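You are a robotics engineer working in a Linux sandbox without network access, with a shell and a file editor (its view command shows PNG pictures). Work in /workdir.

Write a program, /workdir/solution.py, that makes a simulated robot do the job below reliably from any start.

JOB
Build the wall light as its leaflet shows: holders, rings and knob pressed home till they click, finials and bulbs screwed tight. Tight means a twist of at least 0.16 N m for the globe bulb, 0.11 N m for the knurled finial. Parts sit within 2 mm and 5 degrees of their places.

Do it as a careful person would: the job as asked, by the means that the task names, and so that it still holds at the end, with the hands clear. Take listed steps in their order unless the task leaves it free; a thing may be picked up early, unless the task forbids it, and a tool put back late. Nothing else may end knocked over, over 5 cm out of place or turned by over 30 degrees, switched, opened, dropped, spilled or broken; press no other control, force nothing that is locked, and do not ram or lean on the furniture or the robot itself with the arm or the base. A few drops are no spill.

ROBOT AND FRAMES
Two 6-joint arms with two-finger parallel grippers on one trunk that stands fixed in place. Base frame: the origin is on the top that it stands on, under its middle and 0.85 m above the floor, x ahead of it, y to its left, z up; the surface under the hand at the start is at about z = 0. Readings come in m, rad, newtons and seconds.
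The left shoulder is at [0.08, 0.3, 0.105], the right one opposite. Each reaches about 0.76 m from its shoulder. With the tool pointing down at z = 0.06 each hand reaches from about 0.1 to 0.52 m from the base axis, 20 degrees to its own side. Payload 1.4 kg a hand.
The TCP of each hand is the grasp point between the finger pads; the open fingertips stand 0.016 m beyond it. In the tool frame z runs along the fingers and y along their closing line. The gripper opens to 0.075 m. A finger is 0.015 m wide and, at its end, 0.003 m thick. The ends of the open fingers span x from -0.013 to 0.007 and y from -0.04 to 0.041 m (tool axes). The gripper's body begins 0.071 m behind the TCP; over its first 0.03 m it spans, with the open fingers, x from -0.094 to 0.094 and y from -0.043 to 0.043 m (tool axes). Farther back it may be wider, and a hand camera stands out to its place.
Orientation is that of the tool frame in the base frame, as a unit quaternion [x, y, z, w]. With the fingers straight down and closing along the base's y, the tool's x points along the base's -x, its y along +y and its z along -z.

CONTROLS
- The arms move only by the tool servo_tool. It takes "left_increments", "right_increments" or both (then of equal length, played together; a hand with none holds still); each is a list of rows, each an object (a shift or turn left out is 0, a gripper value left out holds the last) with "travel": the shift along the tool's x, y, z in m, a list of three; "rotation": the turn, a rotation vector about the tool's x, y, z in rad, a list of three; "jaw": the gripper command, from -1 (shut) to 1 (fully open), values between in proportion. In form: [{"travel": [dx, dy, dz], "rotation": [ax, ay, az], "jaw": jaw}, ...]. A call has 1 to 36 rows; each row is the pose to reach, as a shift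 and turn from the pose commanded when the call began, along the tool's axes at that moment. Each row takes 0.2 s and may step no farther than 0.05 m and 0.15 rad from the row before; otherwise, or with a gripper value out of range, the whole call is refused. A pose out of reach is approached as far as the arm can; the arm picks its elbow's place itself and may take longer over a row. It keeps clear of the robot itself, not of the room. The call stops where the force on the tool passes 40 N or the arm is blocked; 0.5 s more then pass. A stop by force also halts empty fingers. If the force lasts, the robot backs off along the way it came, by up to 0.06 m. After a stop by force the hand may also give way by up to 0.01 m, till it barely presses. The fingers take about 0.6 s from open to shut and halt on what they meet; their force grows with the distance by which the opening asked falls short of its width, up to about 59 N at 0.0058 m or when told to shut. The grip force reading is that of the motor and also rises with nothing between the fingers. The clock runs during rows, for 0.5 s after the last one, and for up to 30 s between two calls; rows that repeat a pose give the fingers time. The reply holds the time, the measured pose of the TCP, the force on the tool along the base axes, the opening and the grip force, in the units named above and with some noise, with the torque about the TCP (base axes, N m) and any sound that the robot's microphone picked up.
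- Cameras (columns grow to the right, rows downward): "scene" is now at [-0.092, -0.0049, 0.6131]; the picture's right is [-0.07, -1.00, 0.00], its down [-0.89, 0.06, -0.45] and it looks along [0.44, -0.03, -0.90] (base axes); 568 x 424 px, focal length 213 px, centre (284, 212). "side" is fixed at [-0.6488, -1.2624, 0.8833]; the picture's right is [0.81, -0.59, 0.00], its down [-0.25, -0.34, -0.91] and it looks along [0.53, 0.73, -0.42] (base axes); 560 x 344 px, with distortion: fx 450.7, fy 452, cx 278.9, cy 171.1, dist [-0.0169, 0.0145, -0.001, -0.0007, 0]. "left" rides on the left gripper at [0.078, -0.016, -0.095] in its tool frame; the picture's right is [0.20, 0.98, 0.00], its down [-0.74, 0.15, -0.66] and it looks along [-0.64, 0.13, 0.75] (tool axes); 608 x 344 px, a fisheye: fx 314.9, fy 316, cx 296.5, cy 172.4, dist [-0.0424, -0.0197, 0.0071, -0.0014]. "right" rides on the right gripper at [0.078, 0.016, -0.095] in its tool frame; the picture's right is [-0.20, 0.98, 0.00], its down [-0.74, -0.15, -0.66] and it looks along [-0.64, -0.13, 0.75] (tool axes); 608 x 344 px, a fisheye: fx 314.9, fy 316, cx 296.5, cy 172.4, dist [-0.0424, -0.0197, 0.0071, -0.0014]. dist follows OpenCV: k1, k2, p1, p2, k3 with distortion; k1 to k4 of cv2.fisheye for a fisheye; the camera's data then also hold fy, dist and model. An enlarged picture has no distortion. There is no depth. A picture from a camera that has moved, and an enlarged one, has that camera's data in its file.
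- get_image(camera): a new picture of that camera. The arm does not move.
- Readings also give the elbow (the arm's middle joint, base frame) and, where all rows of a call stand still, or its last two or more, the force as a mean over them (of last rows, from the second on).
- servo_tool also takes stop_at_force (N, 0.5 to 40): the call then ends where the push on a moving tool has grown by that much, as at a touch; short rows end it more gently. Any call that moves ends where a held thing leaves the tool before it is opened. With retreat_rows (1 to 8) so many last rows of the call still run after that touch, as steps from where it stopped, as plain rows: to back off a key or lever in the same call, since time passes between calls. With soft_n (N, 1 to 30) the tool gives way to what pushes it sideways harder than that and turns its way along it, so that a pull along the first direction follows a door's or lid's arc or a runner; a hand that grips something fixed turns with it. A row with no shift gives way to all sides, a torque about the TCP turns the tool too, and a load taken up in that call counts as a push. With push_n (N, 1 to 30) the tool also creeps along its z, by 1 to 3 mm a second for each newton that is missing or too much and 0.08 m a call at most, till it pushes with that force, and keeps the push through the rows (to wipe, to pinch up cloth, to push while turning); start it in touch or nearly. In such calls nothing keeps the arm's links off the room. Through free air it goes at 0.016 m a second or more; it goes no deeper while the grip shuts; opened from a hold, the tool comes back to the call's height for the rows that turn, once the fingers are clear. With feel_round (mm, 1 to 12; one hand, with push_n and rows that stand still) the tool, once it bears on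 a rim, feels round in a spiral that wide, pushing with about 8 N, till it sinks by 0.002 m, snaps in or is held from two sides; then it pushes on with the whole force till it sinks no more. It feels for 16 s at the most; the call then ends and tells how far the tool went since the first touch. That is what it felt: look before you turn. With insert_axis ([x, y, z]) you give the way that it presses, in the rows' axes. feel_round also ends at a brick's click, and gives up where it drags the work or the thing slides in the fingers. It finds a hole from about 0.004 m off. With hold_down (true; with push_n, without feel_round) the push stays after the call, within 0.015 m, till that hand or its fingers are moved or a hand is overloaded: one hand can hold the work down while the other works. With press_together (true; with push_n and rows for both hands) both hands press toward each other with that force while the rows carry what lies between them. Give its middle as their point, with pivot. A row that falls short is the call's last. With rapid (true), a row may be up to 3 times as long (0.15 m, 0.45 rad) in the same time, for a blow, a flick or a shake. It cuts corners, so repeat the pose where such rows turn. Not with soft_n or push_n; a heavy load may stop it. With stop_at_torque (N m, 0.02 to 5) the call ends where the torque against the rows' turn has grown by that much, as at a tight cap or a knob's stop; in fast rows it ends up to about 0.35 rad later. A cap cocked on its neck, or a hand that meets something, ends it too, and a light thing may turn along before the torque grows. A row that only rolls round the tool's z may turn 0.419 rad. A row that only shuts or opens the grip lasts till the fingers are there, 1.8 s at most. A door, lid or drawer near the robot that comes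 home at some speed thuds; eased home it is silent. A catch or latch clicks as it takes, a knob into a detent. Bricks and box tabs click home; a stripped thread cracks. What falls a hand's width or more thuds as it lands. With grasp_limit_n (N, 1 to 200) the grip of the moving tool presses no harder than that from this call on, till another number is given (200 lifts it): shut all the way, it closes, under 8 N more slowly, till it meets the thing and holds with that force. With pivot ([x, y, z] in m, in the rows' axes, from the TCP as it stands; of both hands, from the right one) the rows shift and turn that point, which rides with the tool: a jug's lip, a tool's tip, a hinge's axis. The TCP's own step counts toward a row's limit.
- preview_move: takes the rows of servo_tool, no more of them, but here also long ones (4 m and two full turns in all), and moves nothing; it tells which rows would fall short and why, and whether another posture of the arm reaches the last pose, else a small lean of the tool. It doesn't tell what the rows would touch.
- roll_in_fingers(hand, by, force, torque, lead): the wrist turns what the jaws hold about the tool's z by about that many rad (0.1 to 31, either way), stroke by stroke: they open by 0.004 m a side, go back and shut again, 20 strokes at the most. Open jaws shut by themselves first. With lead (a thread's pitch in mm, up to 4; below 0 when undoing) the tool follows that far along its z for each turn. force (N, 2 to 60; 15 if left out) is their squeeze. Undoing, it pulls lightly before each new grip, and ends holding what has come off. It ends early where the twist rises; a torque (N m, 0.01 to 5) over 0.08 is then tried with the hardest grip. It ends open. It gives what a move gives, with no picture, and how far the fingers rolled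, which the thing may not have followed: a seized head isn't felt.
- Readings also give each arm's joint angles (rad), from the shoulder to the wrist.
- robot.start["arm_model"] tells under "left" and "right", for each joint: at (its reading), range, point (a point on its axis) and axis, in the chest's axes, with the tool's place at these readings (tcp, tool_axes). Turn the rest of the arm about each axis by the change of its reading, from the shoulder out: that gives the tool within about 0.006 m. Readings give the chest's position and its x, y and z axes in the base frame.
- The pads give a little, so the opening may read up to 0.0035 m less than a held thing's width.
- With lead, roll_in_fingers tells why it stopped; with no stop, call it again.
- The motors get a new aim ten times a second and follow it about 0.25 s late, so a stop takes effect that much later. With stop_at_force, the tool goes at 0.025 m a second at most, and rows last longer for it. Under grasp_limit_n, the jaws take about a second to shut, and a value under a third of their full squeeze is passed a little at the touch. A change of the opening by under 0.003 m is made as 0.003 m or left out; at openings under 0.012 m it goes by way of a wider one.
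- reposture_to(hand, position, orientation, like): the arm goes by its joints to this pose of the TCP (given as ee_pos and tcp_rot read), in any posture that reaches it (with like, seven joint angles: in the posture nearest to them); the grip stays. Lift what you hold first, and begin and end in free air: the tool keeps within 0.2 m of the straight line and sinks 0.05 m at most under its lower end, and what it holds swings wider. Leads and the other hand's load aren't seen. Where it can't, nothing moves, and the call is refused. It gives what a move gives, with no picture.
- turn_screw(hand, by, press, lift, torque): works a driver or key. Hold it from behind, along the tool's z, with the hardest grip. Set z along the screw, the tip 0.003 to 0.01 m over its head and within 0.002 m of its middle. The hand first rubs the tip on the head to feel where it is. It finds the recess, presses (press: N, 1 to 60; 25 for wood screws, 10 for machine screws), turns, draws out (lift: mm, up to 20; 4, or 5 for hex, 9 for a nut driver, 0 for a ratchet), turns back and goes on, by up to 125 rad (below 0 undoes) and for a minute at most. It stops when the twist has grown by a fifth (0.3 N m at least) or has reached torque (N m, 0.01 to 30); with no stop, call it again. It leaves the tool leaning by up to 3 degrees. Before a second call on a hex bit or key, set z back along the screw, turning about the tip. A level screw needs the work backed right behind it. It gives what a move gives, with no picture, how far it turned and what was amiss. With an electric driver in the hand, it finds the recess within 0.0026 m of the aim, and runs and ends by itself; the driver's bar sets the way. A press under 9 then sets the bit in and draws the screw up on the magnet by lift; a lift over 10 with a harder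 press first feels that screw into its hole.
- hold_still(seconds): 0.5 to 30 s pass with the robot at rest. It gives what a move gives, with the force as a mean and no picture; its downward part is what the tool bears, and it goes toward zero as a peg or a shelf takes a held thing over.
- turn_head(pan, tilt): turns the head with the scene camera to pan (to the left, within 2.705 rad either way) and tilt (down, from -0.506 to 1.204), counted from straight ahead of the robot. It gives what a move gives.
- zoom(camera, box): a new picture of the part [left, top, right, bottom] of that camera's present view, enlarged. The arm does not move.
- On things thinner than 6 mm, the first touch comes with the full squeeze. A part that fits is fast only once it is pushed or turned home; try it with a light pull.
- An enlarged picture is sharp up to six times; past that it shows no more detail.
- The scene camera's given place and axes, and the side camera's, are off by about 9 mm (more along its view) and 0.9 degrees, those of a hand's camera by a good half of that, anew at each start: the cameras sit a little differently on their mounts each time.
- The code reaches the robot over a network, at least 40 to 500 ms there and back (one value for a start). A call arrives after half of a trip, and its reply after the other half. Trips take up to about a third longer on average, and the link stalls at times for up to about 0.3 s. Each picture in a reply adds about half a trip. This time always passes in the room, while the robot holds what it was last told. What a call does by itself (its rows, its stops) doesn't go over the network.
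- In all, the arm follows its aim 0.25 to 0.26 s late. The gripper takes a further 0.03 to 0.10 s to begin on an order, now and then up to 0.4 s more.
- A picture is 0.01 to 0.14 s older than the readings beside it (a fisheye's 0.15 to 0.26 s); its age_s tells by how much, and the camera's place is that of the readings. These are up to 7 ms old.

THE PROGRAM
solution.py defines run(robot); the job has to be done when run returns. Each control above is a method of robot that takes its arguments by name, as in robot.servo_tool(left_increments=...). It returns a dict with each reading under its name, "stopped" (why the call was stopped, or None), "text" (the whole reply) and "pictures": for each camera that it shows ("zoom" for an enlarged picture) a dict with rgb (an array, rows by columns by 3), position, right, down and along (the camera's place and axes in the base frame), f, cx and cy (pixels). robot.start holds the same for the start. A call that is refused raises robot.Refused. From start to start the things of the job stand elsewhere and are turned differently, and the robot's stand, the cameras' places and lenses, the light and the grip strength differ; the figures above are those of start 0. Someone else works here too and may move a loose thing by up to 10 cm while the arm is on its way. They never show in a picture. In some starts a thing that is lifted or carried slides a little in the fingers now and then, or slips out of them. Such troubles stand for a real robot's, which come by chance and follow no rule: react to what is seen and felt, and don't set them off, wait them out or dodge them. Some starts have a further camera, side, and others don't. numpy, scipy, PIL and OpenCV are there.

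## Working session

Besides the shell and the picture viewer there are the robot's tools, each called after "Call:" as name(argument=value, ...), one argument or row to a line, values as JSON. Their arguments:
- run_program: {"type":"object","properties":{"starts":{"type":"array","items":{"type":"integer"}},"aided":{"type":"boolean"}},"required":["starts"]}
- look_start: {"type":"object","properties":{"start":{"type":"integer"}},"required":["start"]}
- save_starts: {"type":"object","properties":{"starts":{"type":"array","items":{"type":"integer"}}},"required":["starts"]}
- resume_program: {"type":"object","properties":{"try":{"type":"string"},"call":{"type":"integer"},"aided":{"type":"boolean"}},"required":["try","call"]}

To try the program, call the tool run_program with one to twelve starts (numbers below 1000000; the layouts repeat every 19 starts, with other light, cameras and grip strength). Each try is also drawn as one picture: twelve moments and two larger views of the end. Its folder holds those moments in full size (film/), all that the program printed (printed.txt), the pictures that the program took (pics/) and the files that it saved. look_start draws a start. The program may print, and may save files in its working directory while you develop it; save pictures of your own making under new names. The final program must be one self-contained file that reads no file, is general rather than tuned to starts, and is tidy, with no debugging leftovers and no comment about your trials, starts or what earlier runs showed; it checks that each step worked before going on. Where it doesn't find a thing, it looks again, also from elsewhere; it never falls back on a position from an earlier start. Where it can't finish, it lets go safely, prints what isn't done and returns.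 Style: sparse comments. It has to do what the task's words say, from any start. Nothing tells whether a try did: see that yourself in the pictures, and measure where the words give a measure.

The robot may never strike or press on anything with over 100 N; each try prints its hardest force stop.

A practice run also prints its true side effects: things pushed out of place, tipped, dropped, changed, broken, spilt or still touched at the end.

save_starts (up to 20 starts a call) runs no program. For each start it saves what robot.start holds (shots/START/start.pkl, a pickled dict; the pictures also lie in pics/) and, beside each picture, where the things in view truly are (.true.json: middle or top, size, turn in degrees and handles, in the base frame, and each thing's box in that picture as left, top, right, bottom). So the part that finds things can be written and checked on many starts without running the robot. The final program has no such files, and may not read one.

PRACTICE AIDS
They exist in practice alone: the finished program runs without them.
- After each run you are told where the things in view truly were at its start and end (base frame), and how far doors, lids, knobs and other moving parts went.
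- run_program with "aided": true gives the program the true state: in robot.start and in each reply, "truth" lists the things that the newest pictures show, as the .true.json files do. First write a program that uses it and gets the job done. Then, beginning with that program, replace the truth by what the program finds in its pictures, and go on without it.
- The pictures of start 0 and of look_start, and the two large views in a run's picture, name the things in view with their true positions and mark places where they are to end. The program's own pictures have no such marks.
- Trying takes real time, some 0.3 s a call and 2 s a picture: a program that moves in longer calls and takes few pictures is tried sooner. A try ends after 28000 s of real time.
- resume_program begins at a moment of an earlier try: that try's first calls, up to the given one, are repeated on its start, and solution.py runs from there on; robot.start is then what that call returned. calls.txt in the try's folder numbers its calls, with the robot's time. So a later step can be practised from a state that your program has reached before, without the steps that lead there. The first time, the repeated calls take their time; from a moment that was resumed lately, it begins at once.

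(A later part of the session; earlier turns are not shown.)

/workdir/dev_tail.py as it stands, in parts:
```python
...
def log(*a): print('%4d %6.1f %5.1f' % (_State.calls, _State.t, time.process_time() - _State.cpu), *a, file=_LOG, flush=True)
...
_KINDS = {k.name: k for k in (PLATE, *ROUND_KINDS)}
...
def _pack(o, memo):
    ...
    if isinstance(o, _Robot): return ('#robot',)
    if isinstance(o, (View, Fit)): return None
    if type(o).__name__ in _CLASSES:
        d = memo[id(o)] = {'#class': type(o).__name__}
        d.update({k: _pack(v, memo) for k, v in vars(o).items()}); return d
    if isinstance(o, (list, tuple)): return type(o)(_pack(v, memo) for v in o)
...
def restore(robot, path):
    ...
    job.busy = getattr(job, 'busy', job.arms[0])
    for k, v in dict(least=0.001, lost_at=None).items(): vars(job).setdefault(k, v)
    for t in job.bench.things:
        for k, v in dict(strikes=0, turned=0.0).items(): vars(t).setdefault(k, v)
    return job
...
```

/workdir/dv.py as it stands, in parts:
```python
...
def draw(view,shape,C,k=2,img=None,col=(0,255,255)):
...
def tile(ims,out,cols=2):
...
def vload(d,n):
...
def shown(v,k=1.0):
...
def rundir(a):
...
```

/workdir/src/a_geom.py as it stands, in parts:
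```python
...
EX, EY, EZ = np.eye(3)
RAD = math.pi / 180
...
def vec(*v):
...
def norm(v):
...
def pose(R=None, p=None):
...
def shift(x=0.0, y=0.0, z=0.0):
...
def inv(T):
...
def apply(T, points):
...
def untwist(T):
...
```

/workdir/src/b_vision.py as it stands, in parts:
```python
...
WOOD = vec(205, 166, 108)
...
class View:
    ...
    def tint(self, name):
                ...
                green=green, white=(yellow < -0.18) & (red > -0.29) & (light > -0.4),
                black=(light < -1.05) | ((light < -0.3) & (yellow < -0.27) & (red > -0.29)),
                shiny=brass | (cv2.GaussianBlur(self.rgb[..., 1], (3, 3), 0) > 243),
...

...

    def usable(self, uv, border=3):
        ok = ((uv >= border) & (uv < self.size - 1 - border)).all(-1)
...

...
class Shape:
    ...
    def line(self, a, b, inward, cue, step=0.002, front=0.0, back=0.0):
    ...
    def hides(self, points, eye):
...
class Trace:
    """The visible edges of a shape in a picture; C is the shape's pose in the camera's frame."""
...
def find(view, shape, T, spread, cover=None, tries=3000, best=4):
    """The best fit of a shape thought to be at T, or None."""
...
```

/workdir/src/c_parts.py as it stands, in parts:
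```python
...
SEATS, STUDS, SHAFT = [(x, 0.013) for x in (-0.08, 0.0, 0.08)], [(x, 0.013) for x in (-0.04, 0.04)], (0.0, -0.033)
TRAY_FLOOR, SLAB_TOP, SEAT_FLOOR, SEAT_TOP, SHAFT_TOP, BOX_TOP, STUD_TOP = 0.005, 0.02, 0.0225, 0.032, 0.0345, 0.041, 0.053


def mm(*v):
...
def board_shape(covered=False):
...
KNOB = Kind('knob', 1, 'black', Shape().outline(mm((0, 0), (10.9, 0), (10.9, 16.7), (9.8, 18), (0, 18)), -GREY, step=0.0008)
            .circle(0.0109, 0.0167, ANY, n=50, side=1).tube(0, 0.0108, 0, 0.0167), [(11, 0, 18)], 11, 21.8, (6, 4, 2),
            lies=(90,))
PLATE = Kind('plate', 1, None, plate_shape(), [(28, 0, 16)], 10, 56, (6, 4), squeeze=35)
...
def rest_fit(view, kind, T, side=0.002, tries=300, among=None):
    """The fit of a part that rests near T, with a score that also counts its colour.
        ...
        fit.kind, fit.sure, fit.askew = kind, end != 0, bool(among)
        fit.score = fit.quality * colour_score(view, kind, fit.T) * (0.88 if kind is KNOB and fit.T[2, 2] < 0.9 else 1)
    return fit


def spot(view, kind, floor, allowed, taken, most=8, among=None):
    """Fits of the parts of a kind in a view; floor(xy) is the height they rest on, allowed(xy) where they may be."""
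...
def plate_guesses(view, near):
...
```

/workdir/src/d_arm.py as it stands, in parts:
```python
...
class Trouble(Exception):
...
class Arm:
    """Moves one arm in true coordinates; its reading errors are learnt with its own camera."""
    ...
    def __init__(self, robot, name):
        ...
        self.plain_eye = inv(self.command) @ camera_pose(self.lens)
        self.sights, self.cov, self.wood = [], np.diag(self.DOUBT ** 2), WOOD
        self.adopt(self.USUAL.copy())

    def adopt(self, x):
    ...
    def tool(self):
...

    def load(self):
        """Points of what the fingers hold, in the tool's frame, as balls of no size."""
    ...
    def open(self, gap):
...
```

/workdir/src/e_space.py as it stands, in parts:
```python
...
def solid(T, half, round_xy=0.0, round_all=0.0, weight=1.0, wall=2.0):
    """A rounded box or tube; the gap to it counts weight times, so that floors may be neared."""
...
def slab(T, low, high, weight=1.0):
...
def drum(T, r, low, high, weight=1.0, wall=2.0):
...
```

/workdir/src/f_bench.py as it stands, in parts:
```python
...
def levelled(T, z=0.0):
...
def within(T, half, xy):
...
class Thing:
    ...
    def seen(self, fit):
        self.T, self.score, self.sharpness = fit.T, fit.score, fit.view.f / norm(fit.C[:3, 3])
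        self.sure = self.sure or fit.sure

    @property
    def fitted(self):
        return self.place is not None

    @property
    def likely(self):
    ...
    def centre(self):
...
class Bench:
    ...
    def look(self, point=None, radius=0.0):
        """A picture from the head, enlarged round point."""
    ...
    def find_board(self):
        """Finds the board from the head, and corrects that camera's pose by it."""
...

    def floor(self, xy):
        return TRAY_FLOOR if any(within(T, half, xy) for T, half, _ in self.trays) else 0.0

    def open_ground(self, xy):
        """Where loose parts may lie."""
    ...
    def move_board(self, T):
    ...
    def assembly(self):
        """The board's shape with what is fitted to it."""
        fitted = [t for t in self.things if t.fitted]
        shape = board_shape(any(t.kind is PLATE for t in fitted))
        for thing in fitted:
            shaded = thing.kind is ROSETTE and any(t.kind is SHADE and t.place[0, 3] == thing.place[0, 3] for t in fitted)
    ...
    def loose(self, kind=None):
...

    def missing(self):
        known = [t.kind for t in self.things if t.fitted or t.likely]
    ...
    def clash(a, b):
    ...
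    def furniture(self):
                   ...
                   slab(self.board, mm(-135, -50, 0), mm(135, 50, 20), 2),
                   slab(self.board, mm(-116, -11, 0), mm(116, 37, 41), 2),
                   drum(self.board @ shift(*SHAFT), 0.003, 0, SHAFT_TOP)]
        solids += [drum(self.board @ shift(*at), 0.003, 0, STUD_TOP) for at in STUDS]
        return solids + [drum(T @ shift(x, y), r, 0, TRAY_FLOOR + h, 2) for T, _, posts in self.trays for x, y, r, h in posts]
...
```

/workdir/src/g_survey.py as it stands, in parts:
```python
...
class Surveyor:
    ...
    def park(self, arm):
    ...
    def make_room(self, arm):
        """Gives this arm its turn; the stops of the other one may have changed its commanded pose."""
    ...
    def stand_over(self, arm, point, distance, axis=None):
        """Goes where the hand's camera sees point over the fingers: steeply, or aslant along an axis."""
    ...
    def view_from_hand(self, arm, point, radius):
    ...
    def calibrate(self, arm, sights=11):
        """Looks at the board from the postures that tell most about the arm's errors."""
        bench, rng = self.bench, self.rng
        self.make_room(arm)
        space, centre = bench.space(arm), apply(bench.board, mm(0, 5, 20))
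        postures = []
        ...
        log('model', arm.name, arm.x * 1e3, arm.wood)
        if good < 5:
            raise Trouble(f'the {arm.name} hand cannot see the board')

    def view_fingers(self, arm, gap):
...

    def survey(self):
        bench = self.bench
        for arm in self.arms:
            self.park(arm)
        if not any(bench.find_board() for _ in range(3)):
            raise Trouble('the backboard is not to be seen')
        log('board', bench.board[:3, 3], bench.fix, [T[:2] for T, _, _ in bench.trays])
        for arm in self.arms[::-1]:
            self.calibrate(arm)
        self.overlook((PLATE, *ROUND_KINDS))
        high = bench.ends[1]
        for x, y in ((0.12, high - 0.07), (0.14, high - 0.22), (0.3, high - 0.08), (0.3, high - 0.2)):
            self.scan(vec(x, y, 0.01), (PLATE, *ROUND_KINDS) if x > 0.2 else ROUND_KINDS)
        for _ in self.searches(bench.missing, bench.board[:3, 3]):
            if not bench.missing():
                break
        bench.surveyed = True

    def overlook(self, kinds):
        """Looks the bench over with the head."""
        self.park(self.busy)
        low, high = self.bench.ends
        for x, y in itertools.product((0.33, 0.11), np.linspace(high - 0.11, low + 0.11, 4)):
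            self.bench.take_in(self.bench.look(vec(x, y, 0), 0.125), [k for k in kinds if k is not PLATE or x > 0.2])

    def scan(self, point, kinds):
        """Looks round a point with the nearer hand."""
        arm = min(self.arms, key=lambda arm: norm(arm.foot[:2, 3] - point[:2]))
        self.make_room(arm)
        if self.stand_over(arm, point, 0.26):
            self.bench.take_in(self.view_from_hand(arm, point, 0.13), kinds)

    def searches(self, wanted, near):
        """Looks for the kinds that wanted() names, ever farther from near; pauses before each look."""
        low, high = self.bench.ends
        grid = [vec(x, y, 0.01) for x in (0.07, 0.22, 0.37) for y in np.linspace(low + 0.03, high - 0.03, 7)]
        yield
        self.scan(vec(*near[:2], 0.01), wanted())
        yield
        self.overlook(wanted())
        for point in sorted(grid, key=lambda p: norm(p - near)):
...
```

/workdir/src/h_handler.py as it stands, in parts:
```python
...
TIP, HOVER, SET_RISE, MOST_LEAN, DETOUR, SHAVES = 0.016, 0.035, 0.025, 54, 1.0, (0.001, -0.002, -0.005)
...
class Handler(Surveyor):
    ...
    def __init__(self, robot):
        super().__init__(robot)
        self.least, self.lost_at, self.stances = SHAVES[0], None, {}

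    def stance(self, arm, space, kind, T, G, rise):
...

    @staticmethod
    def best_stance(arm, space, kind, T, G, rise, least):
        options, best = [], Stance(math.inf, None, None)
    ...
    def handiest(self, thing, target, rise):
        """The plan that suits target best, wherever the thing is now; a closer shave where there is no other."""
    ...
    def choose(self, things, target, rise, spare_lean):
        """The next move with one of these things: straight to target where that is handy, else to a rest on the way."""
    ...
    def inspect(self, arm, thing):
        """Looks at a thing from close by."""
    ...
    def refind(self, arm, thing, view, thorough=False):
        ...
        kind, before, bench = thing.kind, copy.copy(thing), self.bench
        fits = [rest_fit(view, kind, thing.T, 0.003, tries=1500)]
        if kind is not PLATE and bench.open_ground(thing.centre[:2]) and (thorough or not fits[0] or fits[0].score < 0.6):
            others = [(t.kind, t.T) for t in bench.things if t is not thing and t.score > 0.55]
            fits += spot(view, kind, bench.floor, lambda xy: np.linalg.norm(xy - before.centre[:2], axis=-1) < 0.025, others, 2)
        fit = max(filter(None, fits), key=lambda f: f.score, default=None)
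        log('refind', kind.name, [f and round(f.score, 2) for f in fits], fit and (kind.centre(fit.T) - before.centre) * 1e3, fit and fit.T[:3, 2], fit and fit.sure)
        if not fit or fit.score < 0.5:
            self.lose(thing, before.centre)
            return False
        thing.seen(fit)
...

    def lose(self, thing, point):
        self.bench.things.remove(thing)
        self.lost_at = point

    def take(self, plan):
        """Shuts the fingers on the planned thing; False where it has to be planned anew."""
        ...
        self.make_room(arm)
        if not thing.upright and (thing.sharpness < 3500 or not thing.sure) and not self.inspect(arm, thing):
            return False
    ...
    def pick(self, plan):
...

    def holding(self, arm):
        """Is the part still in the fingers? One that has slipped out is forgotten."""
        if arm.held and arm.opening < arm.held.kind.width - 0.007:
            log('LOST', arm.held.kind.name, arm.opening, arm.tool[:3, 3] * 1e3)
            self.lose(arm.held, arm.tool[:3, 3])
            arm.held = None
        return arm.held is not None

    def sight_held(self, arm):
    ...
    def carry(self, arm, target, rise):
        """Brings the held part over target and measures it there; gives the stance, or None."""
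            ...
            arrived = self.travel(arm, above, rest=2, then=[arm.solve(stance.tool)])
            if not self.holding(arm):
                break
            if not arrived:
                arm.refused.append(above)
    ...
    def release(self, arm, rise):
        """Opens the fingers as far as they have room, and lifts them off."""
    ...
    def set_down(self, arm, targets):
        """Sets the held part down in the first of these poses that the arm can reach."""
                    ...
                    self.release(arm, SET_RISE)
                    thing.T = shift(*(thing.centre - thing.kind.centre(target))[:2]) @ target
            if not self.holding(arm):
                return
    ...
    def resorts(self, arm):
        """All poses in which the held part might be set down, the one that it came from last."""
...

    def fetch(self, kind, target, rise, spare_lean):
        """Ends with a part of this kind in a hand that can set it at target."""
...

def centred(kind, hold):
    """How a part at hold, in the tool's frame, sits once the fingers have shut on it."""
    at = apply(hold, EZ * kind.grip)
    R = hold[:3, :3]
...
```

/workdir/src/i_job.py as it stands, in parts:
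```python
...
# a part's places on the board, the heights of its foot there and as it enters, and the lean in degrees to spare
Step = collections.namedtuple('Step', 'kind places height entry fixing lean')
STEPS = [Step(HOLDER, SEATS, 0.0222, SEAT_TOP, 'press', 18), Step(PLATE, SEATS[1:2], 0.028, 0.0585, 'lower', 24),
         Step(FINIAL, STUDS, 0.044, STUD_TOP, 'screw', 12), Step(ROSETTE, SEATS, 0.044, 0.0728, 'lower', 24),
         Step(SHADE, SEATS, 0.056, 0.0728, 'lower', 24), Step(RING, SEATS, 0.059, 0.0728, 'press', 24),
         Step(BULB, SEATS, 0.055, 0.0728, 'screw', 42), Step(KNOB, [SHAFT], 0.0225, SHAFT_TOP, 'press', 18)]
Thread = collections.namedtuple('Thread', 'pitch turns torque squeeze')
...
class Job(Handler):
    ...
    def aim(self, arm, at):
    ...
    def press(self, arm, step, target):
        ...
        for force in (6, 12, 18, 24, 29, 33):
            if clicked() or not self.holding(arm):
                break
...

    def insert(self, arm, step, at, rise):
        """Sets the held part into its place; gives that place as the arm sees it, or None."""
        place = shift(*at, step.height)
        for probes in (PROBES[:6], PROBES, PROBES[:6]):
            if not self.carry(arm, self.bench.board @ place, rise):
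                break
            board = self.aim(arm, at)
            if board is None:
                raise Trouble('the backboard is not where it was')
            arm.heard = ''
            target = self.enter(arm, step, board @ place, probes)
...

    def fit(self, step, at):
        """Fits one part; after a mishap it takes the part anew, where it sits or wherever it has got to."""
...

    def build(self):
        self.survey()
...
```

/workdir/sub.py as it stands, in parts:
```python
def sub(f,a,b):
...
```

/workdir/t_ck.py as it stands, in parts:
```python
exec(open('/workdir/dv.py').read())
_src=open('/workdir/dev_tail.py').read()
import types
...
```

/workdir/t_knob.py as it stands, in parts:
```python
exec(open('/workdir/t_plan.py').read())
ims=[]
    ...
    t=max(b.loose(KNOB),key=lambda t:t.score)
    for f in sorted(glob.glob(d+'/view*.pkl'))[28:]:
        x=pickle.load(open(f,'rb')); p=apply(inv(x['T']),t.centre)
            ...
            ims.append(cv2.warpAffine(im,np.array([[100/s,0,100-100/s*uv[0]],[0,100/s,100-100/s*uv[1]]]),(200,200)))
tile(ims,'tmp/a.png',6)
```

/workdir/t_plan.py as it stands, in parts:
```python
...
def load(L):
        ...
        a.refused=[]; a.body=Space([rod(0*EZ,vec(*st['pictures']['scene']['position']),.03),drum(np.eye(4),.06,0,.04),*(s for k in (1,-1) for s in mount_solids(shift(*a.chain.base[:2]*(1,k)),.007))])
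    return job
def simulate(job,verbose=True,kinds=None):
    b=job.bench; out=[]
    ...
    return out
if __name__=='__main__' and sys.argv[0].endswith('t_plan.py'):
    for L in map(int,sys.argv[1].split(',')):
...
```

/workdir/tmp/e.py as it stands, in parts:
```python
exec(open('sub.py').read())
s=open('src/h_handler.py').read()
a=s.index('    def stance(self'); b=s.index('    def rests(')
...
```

```bash
cd /workdir && python3 - <<'E'
exec(open('sub.py').read())
# --- bench
sub('f','''        self.T, self.score, self.sharpness = fit.T, fit.score, fit.view.f / norm(fit.C[:3, 3])
''','''        self.T, self.score, self.askew, self.sharpness = fit.T, fit.score, fit.askew, fit.view.f / norm(fit.C[:3, 3])
''')
sub('f','''    def floor(self, xy):
        return TRAY_FLOOR''','''    def track_board(self):
        """Finds the board anew from the head; gives how far it has been moved, or None."""
        view, shape, steps = self.look(self.board[:3, 3], 0.24), self.assembly(), np.arange(-2, 3) * 0.045
        fit = find(view, shape, self.board, np.diag(vec(1, 1, 1, 2, 2, 4) * 1e-3))
        if not fit or fit.quality < 0.55:
            fits = [find(view, shape, shift(x, y) @ self.board, np.diag(vec(18, 18, 1, 2, 2, 150) * 1e-3), tries=8000)
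                    for x in steps for y in steps]
            fit = max(filter(None, [fit, *fits]), key=lambda f: f.quality, default=None)
        log('track', fit and round(fit.quality, 2), fit and untwist(inv(self.board) @ fit.T) * 1e3)
        if not fit or fit.quality < 0.3:
            return None
        moved = norm(untwist(inv(self.board) @ levelled(fit.T)) * (1, 1, 0, 0, 0, 0.1))
        if moved > 0.004:
            self.move_board(levelled(fit.T))
        return moved

    @property
    def covered(self):
        return any(t.fitted and t.kind is PLATE for t in self.things)

    def floor(self, xy):
        if within(self.board @ shift(*SEATS[1]), (0.116, 0.024), xy):
            return PLATE_TOP if self.covered else SEAT_TOP
        if within(self.board, (0.135, 0.05), xy):
            return SLAB_TOP
        return TRAY_FLOOR''')
sub('c','''TRAY_FLOOR, SLAB_TOP, SEAT_FLOOR, SEAT_TOP, SHAFT_TOP, BOX_TOP, STUD_TOP = 0.005, 0.02, 0.0225, 0.032, 0.0345, 0.041, 0.053
''','''TRAY_FLOOR, SLAB_TOP, SEAT_FLOOR, SEAT_TOP, SHAFT_TOP = 0.005, 0.02, 0.0225, 0.032, 0.0345
BOX_TOP, PLATE_TOP, STUD_TOP, HOLDER_TOP = 0.041, 0.044, 0.053, 0.0728
''')
sub('f','''        shape = board_shape(any(t.kind is PLATE for t in fitted))
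''','''        shape = board_shape(self.covered)
''')
s=open('src/f_bench.py').read()
a=s.index('    def missing(self):'); b=s.index('    @staticmethod\n    def clash')
s=s[:a]+'''    def missing(self, least=0.5):
        known = [t.kind for t in self.things if t.fitted or (t.likely and t.score > least)]
        return [k for k in (PLATE, *ROUND_KINDS) if known.count(k) < k.count]

    def take_in(self, view, kinds):
        """Adds the parts that a view shows on open ground."""
        found = []
        if PLATE in kinds:
            fits = [rest_fit(view, PLATE, shift(z=self.floor(T[:2, 3])) @ T, 0.008, 2000)
                    for T in plate_guesses(view, self.open_ground)]
            fits = [f for f in fits if f and f.score > 0.45 and not within(self.board, (0.13, 0.045), apply(f.T, PLATE.rim)[:, :2]).any()]
            found += sorted(fits, key=lambda f: -f.score)[:1]
        for kind in (k for k in ROUND_KINDS if k in kinds):
            taken = [(t.kind, t.T) for t in self.things if t.fitted or (t.kind not in kinds and t.score > 0.55)]
            taken += [(f.kind, f.T) for f in found if f.score > 0.65 or f.kind is PLATE]
            found += spot(view, kind, self.floor, self.open_ground, taken)
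        self.enlist(found)

    def take_in_fallen(self, view, lost):
        """Adds what looks like a part that has fallen: it may lie askew, and on the board."""
        kind, among = lost.kind, [(self.assembly(), self.board)]
        if kind is PLATE:
            found = [rest_fit(view, kind, levelled(lost.T, z), 0.02, 20000, among) for z in (0.01, 0.03, 0.05, 0.07)]
        else:
            taken = [(t.kind, t.T) for t in self.things if (t.kind.tint == kind.tint if t.fitted else t.likely)]
            allowed = lambda xy: self.open_ground(xy) | within(self.board, (0.135, 0.05), xy)
            found = spot(view, kind, self.floor, allowed, taken, 10, among)
        log('fallen', [(round(f.score, 2), kind.centre(f.T) * 1e3, f.T[:3, 2]) for f in found if f])
        self.enlist(f for f in found if f and f.score > 0.55)

    def enlist(self, fits):
        """Of two parts that claim one place, the better or closer seen stays."""
        news = sorted(map(Thing, fits), key=lambda t: t.score)
        holes = [apply(T, (x, y, 0)) for T, _, posts in self.trays for x, y, r, _ in posts if r > 0.01]
        holes += [apply(t.T, (x, 0, 0)) for t in self.loose() + news if t.kind is PLATE for x, _ in SEATS]
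        false = lambda t: t.kind.tint == 'black' and any(norm((t.centre - p)[:2]) < 0.015 for p in holes)
        self.things = [t for t in self.things if t.fitted or not false(t)]
        for new in itertools.filterfalse(false, news):
            rivals = [t for t in self.loose() if self.clash(t, new)]
            if (all(new.score + 0.15 * math.log(new.sharpness / t.sharpness) > t.score for t in rivals)
                    and all(norm(t.centre - new.centre) > 0.012 for t in self.things if t.fitted and t.kind is new.kind)):
                self.things = [t for t in self.things if t not in rivals] + [new]
        self.keep_best(spare=1)

    def keep_best(self, spare):
        for kind in (PLATE, *ROUND_KINDS):
            ranked = sorted((t for t in self.things if t.kind is kind), key=lambda t: -t.score * t.likely - t.fitted)
            self.things = [t for t in self.things if t not in ranked[kind.count + spare:]]

'''+s[b:]
open('src/f_bench.py','w').write(s)
sub('f','''                   slab(self.board, mm(-116, -11, 0), mm(116, 37, 41), 2),
                   drum(self.board @ shift(*SHAFT), 0.003, 0, SHAFT_TOP)]
''','''                   solid(self.board @ shift(*SEATS[1], BOX_TOP / 2), (0.116, 0.024, BOX_TOP / 2), weight=2, wall=0.003),
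                   drum(self.board @ shift(*SHAFT), 0.003, 0, SHAFT_TOP)]
        solids += [drum(self.board @ shift(*at), 0.016, 0, SEAT_TOP, 2) for at in SEATS]
''')
# --- arm
sub('d','''        self.sights, self.cov, self.wood = [], np.diag(self.DOUBT ** 2), WOOD
        self.adopt(self.USUAL.copy())
''','''        self.forget()

    def forget(self):
        self.sights, self.cov, self.wood = [], np.diag(self.DOUBT ** 2), WOOD
        self.adopt(self.USUAL.copy())
''')
# --- survey
sub('g','''        """Looks at the board from the postures that tell most about the arm's errors."""
        bench, rng = self.bench, self.rng
        self.make_room(arm)
''','''        """Looks at the board from the postures that tell most about the arm's errors; False where too few looks served."""
        bench, rng = self.bench, self.rng
        self.make_room(arm)
        arm.forget()
''')
sub('g','''        if good < 5:
            raise Trouble(f'the {arm.name} hand cannot see the board')
''','''        self.park(arm)
        return good >= 5
''')
s=open('src/g_survey.py').read()
a=s.index('    def survey(self):')
s=s[:a]+'''    def survey(self):
        bench = self.bench
        for arm in self.arms:
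            self.park(arm)
        for _ in range(3):
            if bench.find_board() and all(map(self.calibrate, self.arms[::-1])) and (bench.track_board() or 1) < 0.004:
                break
        else:
            raise Trouble('the backboard is not to be seen')
        log('board', bench.board[:3, 3], bench.fix, [T[:2] for T, _, _ in bench.trays])
        self.overlook((PLATE, *ROUND_KINDS))
        high = bench.ends[1]
        for x, y in ((0.12, high - 0.05), (0.14, high - 0.22), (0.33, high - 0.08), (0.33, high - 0.2)):
            self.scan(vec(x, y, 0.01), (PLATE, *ROUND_KINDS) if x > 0.2 else ROUND_KINDS)
        for point in self.grid(vec(0.2, high - 0.13, 0)):
            if bench.missing(0.65):
                self.scan(point, bench.missing(0.65))
        bench.keep_best(spare=0)
        bench.surveyed = True

    def overlook(self, kinds):
        """Looks the bench over with the head."""
        self.park(self.busy)
        low, high = self.bench.ends
        for x, y in itertools.product((0.33, 0.11), np.linspace(high - 0.11, low + 0.11, 4)):
            self.bench.take_in(self.bench.look(vec(x, y, 0), 0.125), [k for k in kinds if k is not PLATE or x > 0.2])

    def scan(self, point, kinds, fallen=None):
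        """Looks round a point with the nearer hand."""
        arm = min(self.arms, key=lambda arm: norm(arm.foot[:2, 3] - point[:2]))
        self.make_room(arm)
        if self.stand_over(arm, point, 0.26):
            view = self.view_from_hand(arm, point, 0.13)
            self.bench.take_in(view, kinds)
            if fallen and fallen.kind in self.bench.missing(0.7):
                self.bench.take_in_fallen(view, fallen)

    def grid(self, near):
        low, high = self.bench.ends
        points = [vec(x, y, 0.01) for x in (0.07, 0.22, 0.37) for y in np.linspace(low + 0.03, high - 0.03, 7)]
        return sorted(points, key=lambda p: norm(p - near))

    def searches(self, kind, near, fallen):
        """Looks for a part ever farther from near; pauses before each look."""
        near, board = vec(*near[:2], 0.02), [apply(self.bench.board, (*at, 0.03)) for at in SEATS]
        yield
        self.scan(near, [kind], fallen)
        yield
        self.overlook([kind])
        for k, point in enumerate(sorted(board, key=lambda p: norm(p - near)) * bool(fallen) + self.grid(near)):
            yield
            self.scan(point, [kind], fallen if k < 8 else None)
'''
open('src/g_survey.py','w').write(s)
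# --- handler
sub('h','''        self.least, self.lost_at, self.stances = SHAVES[0], None, {}
''','''        self.least, self.stances = SHAVES[0], {}
        self.start_afresh()

    def start_afresh(self):
        self.lost, self.search = None, None
        for arm in self.arms:
            arm.refused = []
''')
sub('h','''        fits = [rest_fit(view, kind, thing.T, 0.003, tries=1500)]
        if kind is not PLATE and bench.open_ground(thing.centre[:2]) and (thorough or not fits[0] or fits[0].score < 0.6):
            others = [(t.kind, t.T) for t in bench.things if t is not thing and t.score > 0.55]
            fits += spot(view, kind, bench.floor, lambda xy: np.linalg.norm(xy - before.centre[:2], axis=-1) < 0.025, others, 2)
''','''        among = [(bench.assembly(), bench.board)] if thing.askew else None
        fits = [rest_fit(view, kind, thing.T, 0.005 if among else 0.003, 5000 if among else 1500, among)]
        doubtful = thorough or not fits[0] or fits[0].score < (0.8 if kind is KNOB else 0.6)
        if doubtful and kind is not PLATE and (among or bench.open_ground(thing.centre[:2])):
            others = [(t.kind, t.T) for t in bench.things if t is not thing and (t.kind.tint == kind.tint if t.fitted else t.likely)]
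            near = lambda xy: np.linalg.norm(xy - before.centre[:2], axis=-1) < 0.025
            fits += spot(view, kind, bench.floor, near, others, 2, among)
''')
sub('h','''            self.lose(thing, before.centre)
            return False''','''            self.lose(thing)
            return False''')
sub('h','''    def lose(self, thing, point):
        self.bench.things.remove(thing)
        self.lost_at = point
''','''    def lose(self, thing, fell=False):
        """Forgets a thing; the next search begins where it was, unless it was only a doubtful find."""
        self.bench.things.remove(thing)
        if fell or thing.score > 0.8:
            thing.askew = thing.askew or fell
            self.lost, self.search = thing, None
''')
sub('h','''        if not thing.upright and (thing.sharpness < 3500 or not thing.sure) and not self.inspect(arm, thing):''',
'''        if (thing.askew or not thing.upright) and (thing.sharpness < 3500 or not thing.sure) and not self.inspect(arm, thing):''')
sub('h','''    def holding(self, arm):
        """Is the part still in the fingers? One that has slipped out is forgotten."""
        if arm.held and arm.opening < arm.held.kind.width - 0.007:
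            log('LOST', arm.held.kind.name, arm.opening, arm.tool[:3, 3] * 1e3)
            self.lose(arm.held, arm.tool[:3, 3])
            arm.held = None
''','''    def holding(self, arm):
        """Is the part still in the fingers? One that has slipped out is forgotten."""
        if arm.held and arm.empty:
            log('LOST', arm.held.kind.name, arm.opening, arm.tool[:3, 3] * 1e3)
            arm.held.T = arm.tool @ arm.hold
            self.lose(arm.held, fell=True)
            arm.held = None
''')
sub('d','''    def load(self):''','''    @property
    def empty(self):
        return self.opening < self.held.kind.width - 0.007

    def load(self):''')
sub('h','''                    thing.T = shift(*(thing.centre - thing.kind.centre(target))[:2]) @ target
''','''                    thing.T, thing.askew = shift(*(thing.centre - thing.kind.centre(target))[:2]) @ target, False
''')
s=open('src/h_handler.py').read()
a=s.index('    def fetch(self'); b=s.index('\n\ndef centred')
s=s[:a]+'''    def locate(self, kind, near):
        """The parts of a kind to choose from, fallen ones before all others; looks for one that is missing."""
        bench, lost = self.bench, self.lost
        if kind in bench.missing():
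            self.search = self.search or self.searches(kind, lost.centre if lost else near, lost if lost and lost.askew else None)
            any(kind not in bench.missing() for _ in self.search)
        things = sorted((t for t in bench.loose(kind) if t.likely), key=lambda t: t.strikes - t.score)
        if not things:
            raise Trouble(f'no {kind.name} is to be found')
        return [t for t in things if t.askew] or things

    def advance(self, things, target, rise, spare_lean):
        """Makes one move with one of these things; gives the arm that then holds it ready for target, or None."""
        plan = self.choose(things, target, rise, spare_lean)
        if plan is None:
            log('no plan', things[0].kind.name, [t.centre * 1e3 for t in things])
            self.make_room(min(self.arms, key=lambda arm: norm(arm.foot[:3, 3] - things[0].centre)))
            things[0].strikes += 2
            self.inspect(self.busy, things[0])
            return None
        log('plan', plan.thing.kind.name, plan.arm.name, 'direct' * (plan.target is target), 'cost %.2f' % plan.cost, plan.thing.centre * 1e3, 'lean %.0f' % (math.atan2(plan.clasp[0, 2], -plan.clasp[2, 2]) / RAD), '%.2f %.3f %.2f %.3f' % (plan.pick.cost, plan.pick.gap, plan.put.cost, plan.put.gap), plan.thing.kind.centre(plan.target) * 1e3, self.least)
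        if self.pick(plan) and plan.target is not target:
            self.set_down(plan.arm, itertools.chain([plan.target], self.resorts(plan.arm)))
        return plan.arm if plan.arm.held else None
'''+s[b:]
open('src/h_handler.py','w').write(s)
# --- job
s=open('src/i_job.py').read()
s=s.replace("0.0728, 'lower'","HOLDER_TOP, 'lower'").replace("0.0728, 'press'","HOLDER_TOP, 'press'").replace("0.0728, 'screw'","HOLDER_TOP, 'screw'")
s=s.replace("STUDS, 0.044,","STUDS, PLATE_TOP,").replace("ROSETTE, SEATS, 0.044,","ROSETTE, SEATS, PLATE_TOP,")
a=s.index('    def fit(self, step, at):'); b=s.index('    def build(self):')
s=s[:a]+'''    def fasten(self, arm, step, at, target, felt):
        """Fixes the held part and lets go; tells whether it was felt to go home, now or before, and marks it once it is seen there."""
        thing, place = arm.held, shift(*at, step.height)
        felt = getattr(self, step.fixing)(arm, step, target) or felt
        self.release(arm, step.rise)
        high = self.sight_place(arm, step, at, thing)
        if high is None and self.stand_over(arm, thing.centre, 0.2):
            high = self.sight_place(arm, step, at, thing)
        log('DONE' if felt else 'FAILED', step.kind.name, at, high)
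        if high is None:
            self.lose(thing, fell=True)
        else:
            thing.T, thing.askew = self.bench.board @ shift(z=high) @ place, high > step.entry - step.height
            thing.place = place if felt and abs(high) < 0.0035 else None
            self.bench.move_board(self.bench.board)
        return felt

    def fit(self, step, at):
        """Fits one part; after a mishap it takes the part anew, where it sits or wherever it has got to."""
        bench, place, tries, felt = self.bench, shift(*at, step.height), 0, False
        self.start_afresh()
        refusals = lambda: sum(len(arm.refused) for arm in self.arms)
        while not any(t.fitted and np.array_equal(t.place, place) and t.kind is step.kind for t in bench.things):
            if tries > 20:
                raise Trouble(f'the {step.kind.name} will not go home')
            things, before = self.locate(step.kind, apply(bench.board, (*at, 0))), refusals()
            thing = self.seated(step, at)
            if thing:
                plan = self.handiest(thing, thing.T, 0.01)
                log('retake', plan.arm.name, thing.centre * 1e3)
                arm, plan.arm.heard = plan.arm, ''
                target = pose(bench.board[:3, :3], (*thing.T[:2, 3], step.height)) if self.take(plan) else None
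            else:
                arm, felt = self.advance(things, bench.board @ place, step.rise, step.lean), False
                target = arm and self.insert(arm, step, at)
            if target is not None:
                felt = self.fasten(arm, step, at, target, felt)
            tries += 3 if target is not None else 0.3 if refusals() > before else 1

'''+s[b:]
open('src/i_job.py','w').write(s)
sub('i','''Step = collections.namedtuple('Step', 'kind places height entry fixing lean')
''','''Step = collections.namedtuple('Step', 'kind places height entry fixing lean')
Step.rise = property(lambda step: step.entry - step.height + 0.014)
''')
sub('i','''    def insert(self, arm, step, at, rise):
        """Sets the held part into its place; gives that place as the arm sees it, or None."""
        place = shift(*at, step.height)
        for probes in (PROBES[:6], PROBES, PROBES[:6]):
            if not self.carry(arm, self.bench.board @ place, rise):
                break
            board = self.aim(arm, at)
            if board is None:
                raise Trouble('the backboard is not where it was')
''','''    def insert(self, arm, step, at):
        """Sets the held part into its place; gives that place as the arm sees it, or None."""
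        place, arm.held.turned = shift(*at, step.height), 0.0
        for probes in (PROBES[:6], PROBES, PROBES[:6]):
            if not self.carry(arm, self.bench.board @ place, step.rise):
                break
            board = self.aim(arm, at)
            if not self.holding(arm):
                break
            if board is None:
                self.park(arm)
                self.bench.track_board()
                continue
''')
sub('i','''            if clicked() or not self.holding(arm):''','''            if clicked() or arm.empty:''')
sub('i','''            if not self.holding(arm):
                return False
            end =''','''            if arm.empty:
                return False
            end =''')
sub('dev_tail.py','''    if isinstance(o, (View, Fit)): return None''','''    if isinstance(o, (View, Fit)) or type(o).__name__ == 'generator': return None''')
sub('dev_tail.py','''for k, v in vars(o).items()}); return d''','''for k, v in vars(o).items() if k != 'stances'}); return d''')
sub('dev_tail.py','''    for k, v in dict(least=0.001, lost_at=None).items(): vars(job).setdefault(k, v)''','''    for k, v in dict(least=0.001, lost=None, search=None, stances={}).items(): vars(job).setdefault(k, v)
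    for a in job.arms: a.body = Arm(robot, a.name).body if 'arm_model' in robot.start else a.body''')
sub('dev_tail.py','''dict(strikes=0, turned=0.0)''','''dict(strikes=0, turned=0.0, askew=False)''')
sub('t_plan.py','''    return job
def simulate''','''    for t in job.bench.things: t.askew=False
    return job
def simulate''')
E
grep -n "knob" runs/031_start*/log.txt | grep -E "FAILED|DONE" ; python3 -m pyflakes --version 2>/dev/null; cat src/[a-z]_*.py > tmp/all.py; python3 -c "import ast;ast.parse(open('/workdir/tmp/all.py').read())"
```

```text
runs/031_start24/log.txt:532:1196 2730.4 217.9 FAILED knob (0.0, -0.033) None
```

```bash
cd /workdir; sed -n '505,545p' runs/031_start24/log.txt | cut -c1-200
```

```text
1118 2586.2 215.5 probe [ 9.03 -5.15 20.51] [ 9.38 -5.97 17.43] 12.000000000000004 [-6.7  3.4 19. ]
1123 2596.0 215.6 probe [11.06 -5.32 20.6 ] [10.39 -5.3  17.7 ] 12.000000000000004 [-9.9  4.2 21.4]
1128 2606.5 215.6 probe [11.99 -3.97 21.17] [11.2  -3.53 17.82] 12.000000000000004 [-8.7  1.6 19.7]
1134 2617.8 215.7 probe [10.62 -3.88 21.76] [10.69 -3.36 17.8 ] 12.000000000000004 [-7.8  1.8 17.4]
1142 2631.3 215.7 probe [10.08 -2.72 21.47] [10.02 -1.68 17.66] 12.000000000000004 [-3.8  0.1 14.5]
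1149 2643.6 215.7 probe [ 7.31 -2.87 21.51] [ 9.29 -2.88 17.68] 12.000000000000004 [-4.4  1.  17. ]
1154 2653.9 215.8 probe [ 7.97 -4.28 21.47] [ 8.17 -4.88 17.49] 12.000000000000004 [-7.5  3.8 18. ]
1159 2664.3 215.8 probe [ 8.58 -5.61 21.32] [ 8.04 -6.03 17.49] 12.000000000000004 [-5.7  5.  16.8]
1164 2673.9 215.8 probe [ 9.08 -6.37 21.34] [ 9.   -6.53 17.57] 12.000000000000004 [-5.8  2.8 18.2]
1169 2684.0 215.9 probe [10.76 -6.27 21.35] [10.74 -6.38 17.73] 12.000000000000004 [-6.6  3.1 17.6]
1172 2687.7 216.1 held knob 0.4 38 [ 1.83  1.2   0.68 -2.   42.84  1.92]
1172 2687.7 216.3 held knob 0.46 46 [  1.4    1.35   2.63   1.12 131.95  -0.9 ]
1174 2690.7 216.6 held knob 0.52 53 [-0.68  0.11  0.21 -0.4   0.11  0.49]
1175 2690.7 217.1 board 0.5 496 [-0.61  1.22  0.44 -2.16  1.97  7.14]
1181 2702.4 217.1 probe [-1.45  0.44 11.75] [ 3.1  -1.94  8.76] 12.000000000000004 [-1.4  0.6  5.4]
1183 2706.5 217.2 press 6 [ 1.75 -0.61  5.4 ] [-4.7  2.2 13.1] 0.0209
1184 2710.1 217.2 press 12 [ 0.28 -0.43  3.74] [-7.3  1.4 19.4] 0.0209
1185 2713.9 217.2    * servo_tool None ["left hand out of reach, approached as far as the arm can: row 15 (row 15: the arm would meet the robot's body; short by 0.011 m and 0.035 rad)"]
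1186 2715.0 217.2 press 18 [ 3.31 -0.4   8.25] [-3.9 -0.4  5.2] 0.0208
1187 2717.4 217.2    * servo_tool None ["left hand out of reach, approached as far as the arm can: row 8 (row 8: the arm would meet the robot's body; short by 0.004 m and 0.017 rad)"]
1188 2718.5 217.2 press 24 [ 3.21 -0.36  8.37] [-4.8  1.7  3.9] 0.0208
1189 2721.1 217.2    * servo_tool None ["left hand out of reach, approached as far as the arm can: row 9 (row 9: the arm would meet the robot's body; short by 0.011 m and 0.035 rad)"]
1190 2722.2 217.2 press 29 [ 3.32 -0.08  8.29] [-4.7  1.3  2.8] 0.0208
1191 2724.8 217.2    * servo_tool None ["left hand out of reach, approached as far as the arm can: row 9 (row 9: the arm would meet the robot's body; short by 0.008 m and 0.035 rad)"]
1192 2725.9 217.2 press 33 [ 2.99 -1.12  8.18] [-6.2  4.9  3.8] 0.0208
1196 2730.4 217.8 board 0.54 634 [ 0.51 -0.37  0.5   2.03  2.04 -9.97]
1196 2730.4 217.9 place 0.23 34 [-0.07  0.    6.3  -2.13 -0.08  0.  ]
1196 2730.4 217.9 FAILED knob (0.0, -0.033) None
1196 2730.4 220.1 retake right [310.39 202.38  40.57]
1201 2749.1 220.7 refind knob [np.float64(0.08)] [ 6.57  5.59 -0.82] [-0. -0.  1.] True
1201 2749.1 224.3 plan knob left  cost 1.57 [385.52 356.19  16.52] lean 54 0.36 0.038 0.67 0.038 [240.   -32.33   5.  ]
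1206 2768.2 224.6 refind knob [np.float64(0.09)] [  4.88 -10.07   0.98] [0.   0.98 0.22] True
1217 2775.2 232.5 no plan knob [array([ 392.45, -109.99,   14.86]), array([392.09, -26.11,  15.35])]
1220 2793.8 233.1 refind knob [np.float64(0.23)] [ 4.16 -2.81 -0.72] [ 1.   -0.05  0.06] True
1220 2793.8 236.4 no plan knob [array([392.09, -26.11,  15.35])]
1222 2800.1 236.8 refind knob [np.float64(0.29), np.float64(0.48)] [ 3.63 -3.61 -0.99] [-0.79  0.61 -0.07] True
1230 2819.0 244.9 plan knob left  cost 0.68 [425.5  354.35  16.61] lean -90 0.13 0.038 0.04 0.038 [118.16  -1.14  11.  ]
1232 2830.2 245.2 refind knob [np.float64(0.11)] [6.45 9.42 0.59] [ 0.   -0.98 -0.18] True
1254 2884.6 254.3 plan knob right  cost 0.45 [ 395.07 -193.74   14.44] lean -90 0.12 0.038 0.00 0.038 [ 328.08 -168.38   16.  ]
1256 2895.2 254.7 refind knob [np.float64(0.38)] [-0.62  0.64 -0.03] [-0.22 -0.97 -0.03] True
1256 2895.2 258.5 plan knob right  cost 0.94 [ 396.23 -108.51   16.23] lean -90 0.58 0.038 0.00 0.038 [ 307.68 -147.64   16.  ]
```

```bash
cd /workdir && cat > t_fall.py <<'E'
# python3 t_fall.py run:start checkpoint kind call0 call1
exec(open('/workdir/t_plan.py').read())
def log(*a): print('  ',*a)
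np.set_printoptions(precision=2,suppress=True)
job=ck(sys.argv[1],sys.argv[2]); b=job.bench; kind=_KINDS[sys.argv[3]]; d=rundir(sys.argv[1])
for t in b.things: t.askew=getattr(t,'askew',False)
lost=b.loose(kind)[0]; b.things=[t for t in b.things if t.fitted or t.kind is not kind]
ims=[]; keep=list(b.things)
for f in sorted(glob.glob(d+'/view*.pkl')):
    x=pickle.load(open(f,'rb'))
    if not int(sys.argv[4])<=x['call']<=int(sys.argv[5]) or x['cam']=='scene': continue
    v=vload(d,x['n']); b.things=list(keep); t0=time.time(); print(v.n)
    b.take_in_fallen(v,lost); print('   %.1fs'%(time.time()-t0))
    im=cv2.resize(v.rgb,None,fx=1,fy=1)
    for t in b.loose(kind): im=draw(v,kind.shape,inv(v.T)@t.T,1,im)
    cv2.putText(im,'%d %s'%(v.n,[float(round(t.score,2)) for t in b.loose(kind)]),(4,24),0,.8,(255,255,0),2)
    ims.append(cv2.resize(im,None,fx=.55,fy=.55,interpolation=cv2.INTER_AREA))
    if len(ims)==8: break
tile(ims,'tmp/a.png',4)
E
python3 t_fall.py 31:23 ring1 ring 739 796 2>&1 | cut -c1-400
```

```text
122
   fallen [(np.float64(0.5), array([179.17, 283.02,  47.64]), array([0.36, 0.9 , 0.25])), (np.float64(0.96), array([216.84, 312.09,  73.87]), array([0.35, 0.36, 0.87])), (np.float64(0.76), array([165.67, 316.66,  33.61]), array([ 0.92, -0.37,  0.11])), (np.float64(0.69), array([210.86, 273.65,  30.98]), array([0.36, 0.92, 0.17])), (np.float64(0.82), array([235.18, 266.69,  17.15]), array([0.36, 0.
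   6.2s
131
   fallen [(np.float64(0.97), array([216.67, 311.97,  73.91]), array([0.36, 0.35, 0.86])), (np.float64(0.8), array([185.39, 286.53,  12.74]), array([0.35, 0.89, 0.3 ])), (np.float64(0.68), array([227.73, 261.67,  46.13]), array([0.35, 0.88, 0.32])), (np.float64(0.98), array([286.96, 248.97,   2.81]), array([0.35, 0.9 , 0.25])), (np.float64(0.39), array([227.87, 288.84,  85.49]), array([0.91, 0.17,
   5.9s
132
   fallen [(np.float64(0.68), array([228.62, 344.05,  58.28]), array([-0.36, -0.91,  0.19])), (np.float64(0.57), array([211.14, 351.44,  60.44]), array([-0.36, -0.92,  0.18])), (np.float64(0.38), array([261.5 , 348.44,  36.67]), array([-0.37, -0.93,  0.02])), (np.float64(0.39), array([262.56, 347.92,  32.79]), array([-0.37, -0.93,  0.04])), (np.float64(0.71), array([177.02, 327.8 ,  57.01]), array
   3.3s
133
   fallen [(np.float64(0.83), array([214.33, 253.41,  47.21]), array([0.31, 0.78, 0.54])), (np.float64(0.81), array([249.28, 240.  ,  46.78]), array([0.31, 0.78, 0.54])), (np.float64(0.87), array([270.14, 230.33,  48.94]), array([0.31, 0.78, 0.54])), (np.float64(0.83), array([206.04, 257.24,  46.37]), array([0.3 , 0.78, 0.54])), (np.float64(0.58), array([387.47, 211.51,  16.53]), array([ 1.  , -0.
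   3.7s
134
   fallen [(np.float64(0.58), array([369.08, 252.97,  58.36]), array([-0.73, -0.33,  0.6 ])), (np.float64(0.35), array([315.23, 271.62,  62.29]), array([-0.59, -0.8 ,  0.11]))]
   4.5s
135
   fallen [(np.float64(0.72), array([155.04, 368.54,  40.34]), array([ 0.8 , -0.32,  0.51]))]
   1.1s
136
   fallen []
   0.0s
137
   fallen [(np.float64(0.78), array([290.01, 345.22,  57.61]), array([-0.29, -0.75,  0.6 ])), (np.float64(0.57), array([314.23, 309.59,  38.59]), array([-0.29, -0.73,  0.62])), (np.float64(0.68), array([273.92, 374.46,  37.87]), array([-0.32, -0.8 ,  0.51])), (np.float64(0.52), array([309.48, 311.05,  39.16]), array([-0.24, -0.73,  0.64])), (np.float64(0.71), array([318.24, 358.27,  39.88]), array
   3.9s
```

View /workdir/tmp/a.png

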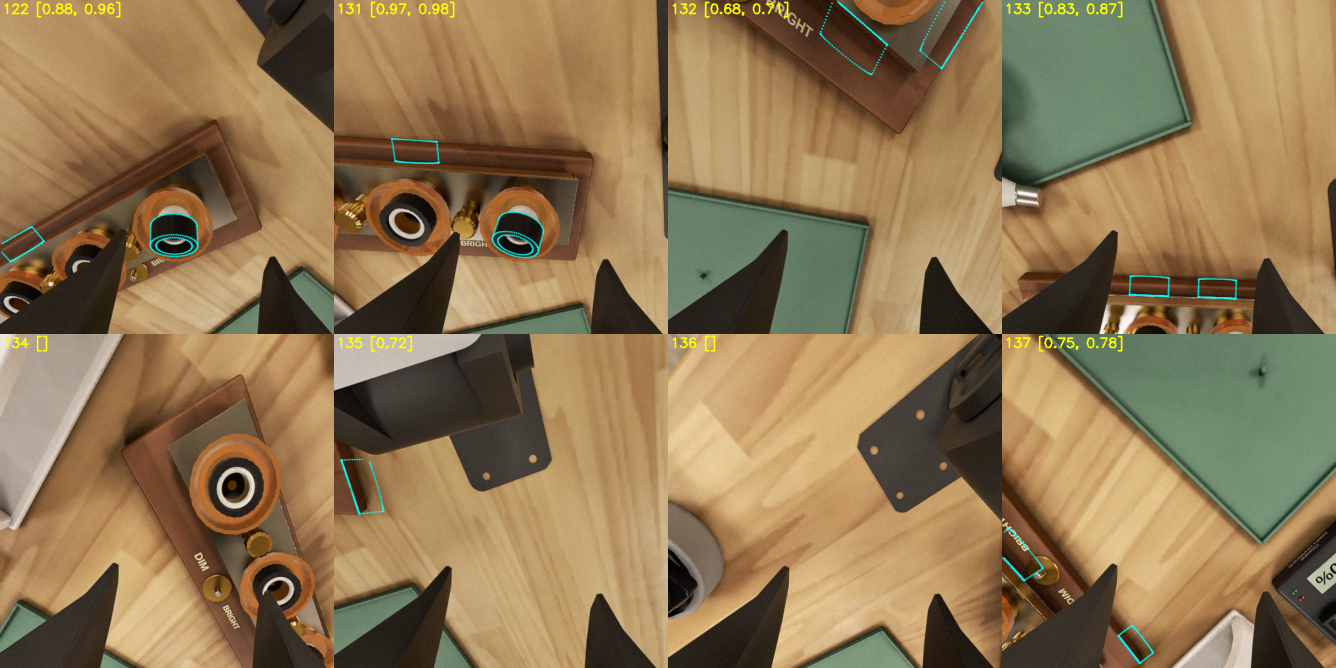

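```bash
cd /workdir && python3 - <<'E'
exec(open('sub.py').read())
sub('b','''black=(light < -1.05) | ((light''','''black=((light < -1.05) & (red < 0.16)) | ((light''')
sub('b','''    def usable(self, uv, border=3):''','''    def without(self, shape, T):
        """A copy in which the edges of a known shape are masked."""
        other = copy.copy(self)
        other.blocked, other.layers = self.blocked.copy(), {}
        trace, px = Trace(self, shape, inv(self.T) @ T), self.f / norm(T[:3, 3] - self.T[:3, 3])
        for uv, along in zip(trace.uv, trace.normal[:, ::-1] * (1, -1) * 0.0016 * px):
            cv2.line(other.blocked, *(tuple((uv + s * along).round().astype(int)) for s in (-1, 1)), 1, round(0.002 * px))
        return other

    def usable(self, uv, border=3):''')
sub('c','''(0.88 if kind is KNOB and fit.T[2, 2] < 0.9 else 1)
''','''(0.88 if kind is KNOB and fit.T[2, 2] < 0.9 else 1)
        for shape, S in among or ():
            body = apply(inv(S) @ fit.T, 0.8 * kind.rim + 0.2 * kind.middle * EZ)
            fit.score *= max(0, 1 - 2 * (shape.hides(body, body + 1e-4) | (body[:, 2] < -0.003)).mean())
''')
sub('f','''        kind, among = lost.kind, [(self.assembly(), self.board)]
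''','''        kind, among = lost.kind, [(self.assembly(), self.board)]
        view = view.without(*among[0])
''')
sub('h','''        among = [(bench.assembly(), bench.board)] if thing.askew else None
''','''        among = [(bench.assembly(), bench.board)] if thing.askew else None
        view = view.without(*among[0]) if among else view
''')
sub('t_fall.py',"    im=cv2.resize(v.rgb,None,fx=1,fy=1)","    v.call=0; im=shown(v.without(b.assembly(),b.board))")
sub('f',"""[(round(f.score, 2), kind.centre(f.T) * 1e3, f.T[:3, 2]) for f in found if f])""","""*('%.2f %s %s;' % (f.score, (kind.centre(f.T) * 1e3).round(), f.T[:3, 2]) for f in found if f))""")
E
python3 t_fall.py 31:23 ring1 ring 739 796 2>&1 | cut -c1-300
```

```text
122
   fallen 0.97 [217. 312.  74.] [0.35 0.36 0.87]; 0.37 [191. 286.  60.] [0.55 0.74 0.4 ];
   1.9s
131
   fallen 0.98 [217. 312.  74.] [0.35 0.35 0.87]; 0.71 [287. 423.  39.] [-0.    0.7   0.72];
   4.0s
132
   fallen
   0.3s
133
   fallen
   0.0s
134
   fallen
   0.7s
135
   fallen
   0.2s
136
   fallen
   0.0s
137
   fallen
   0.0s
```

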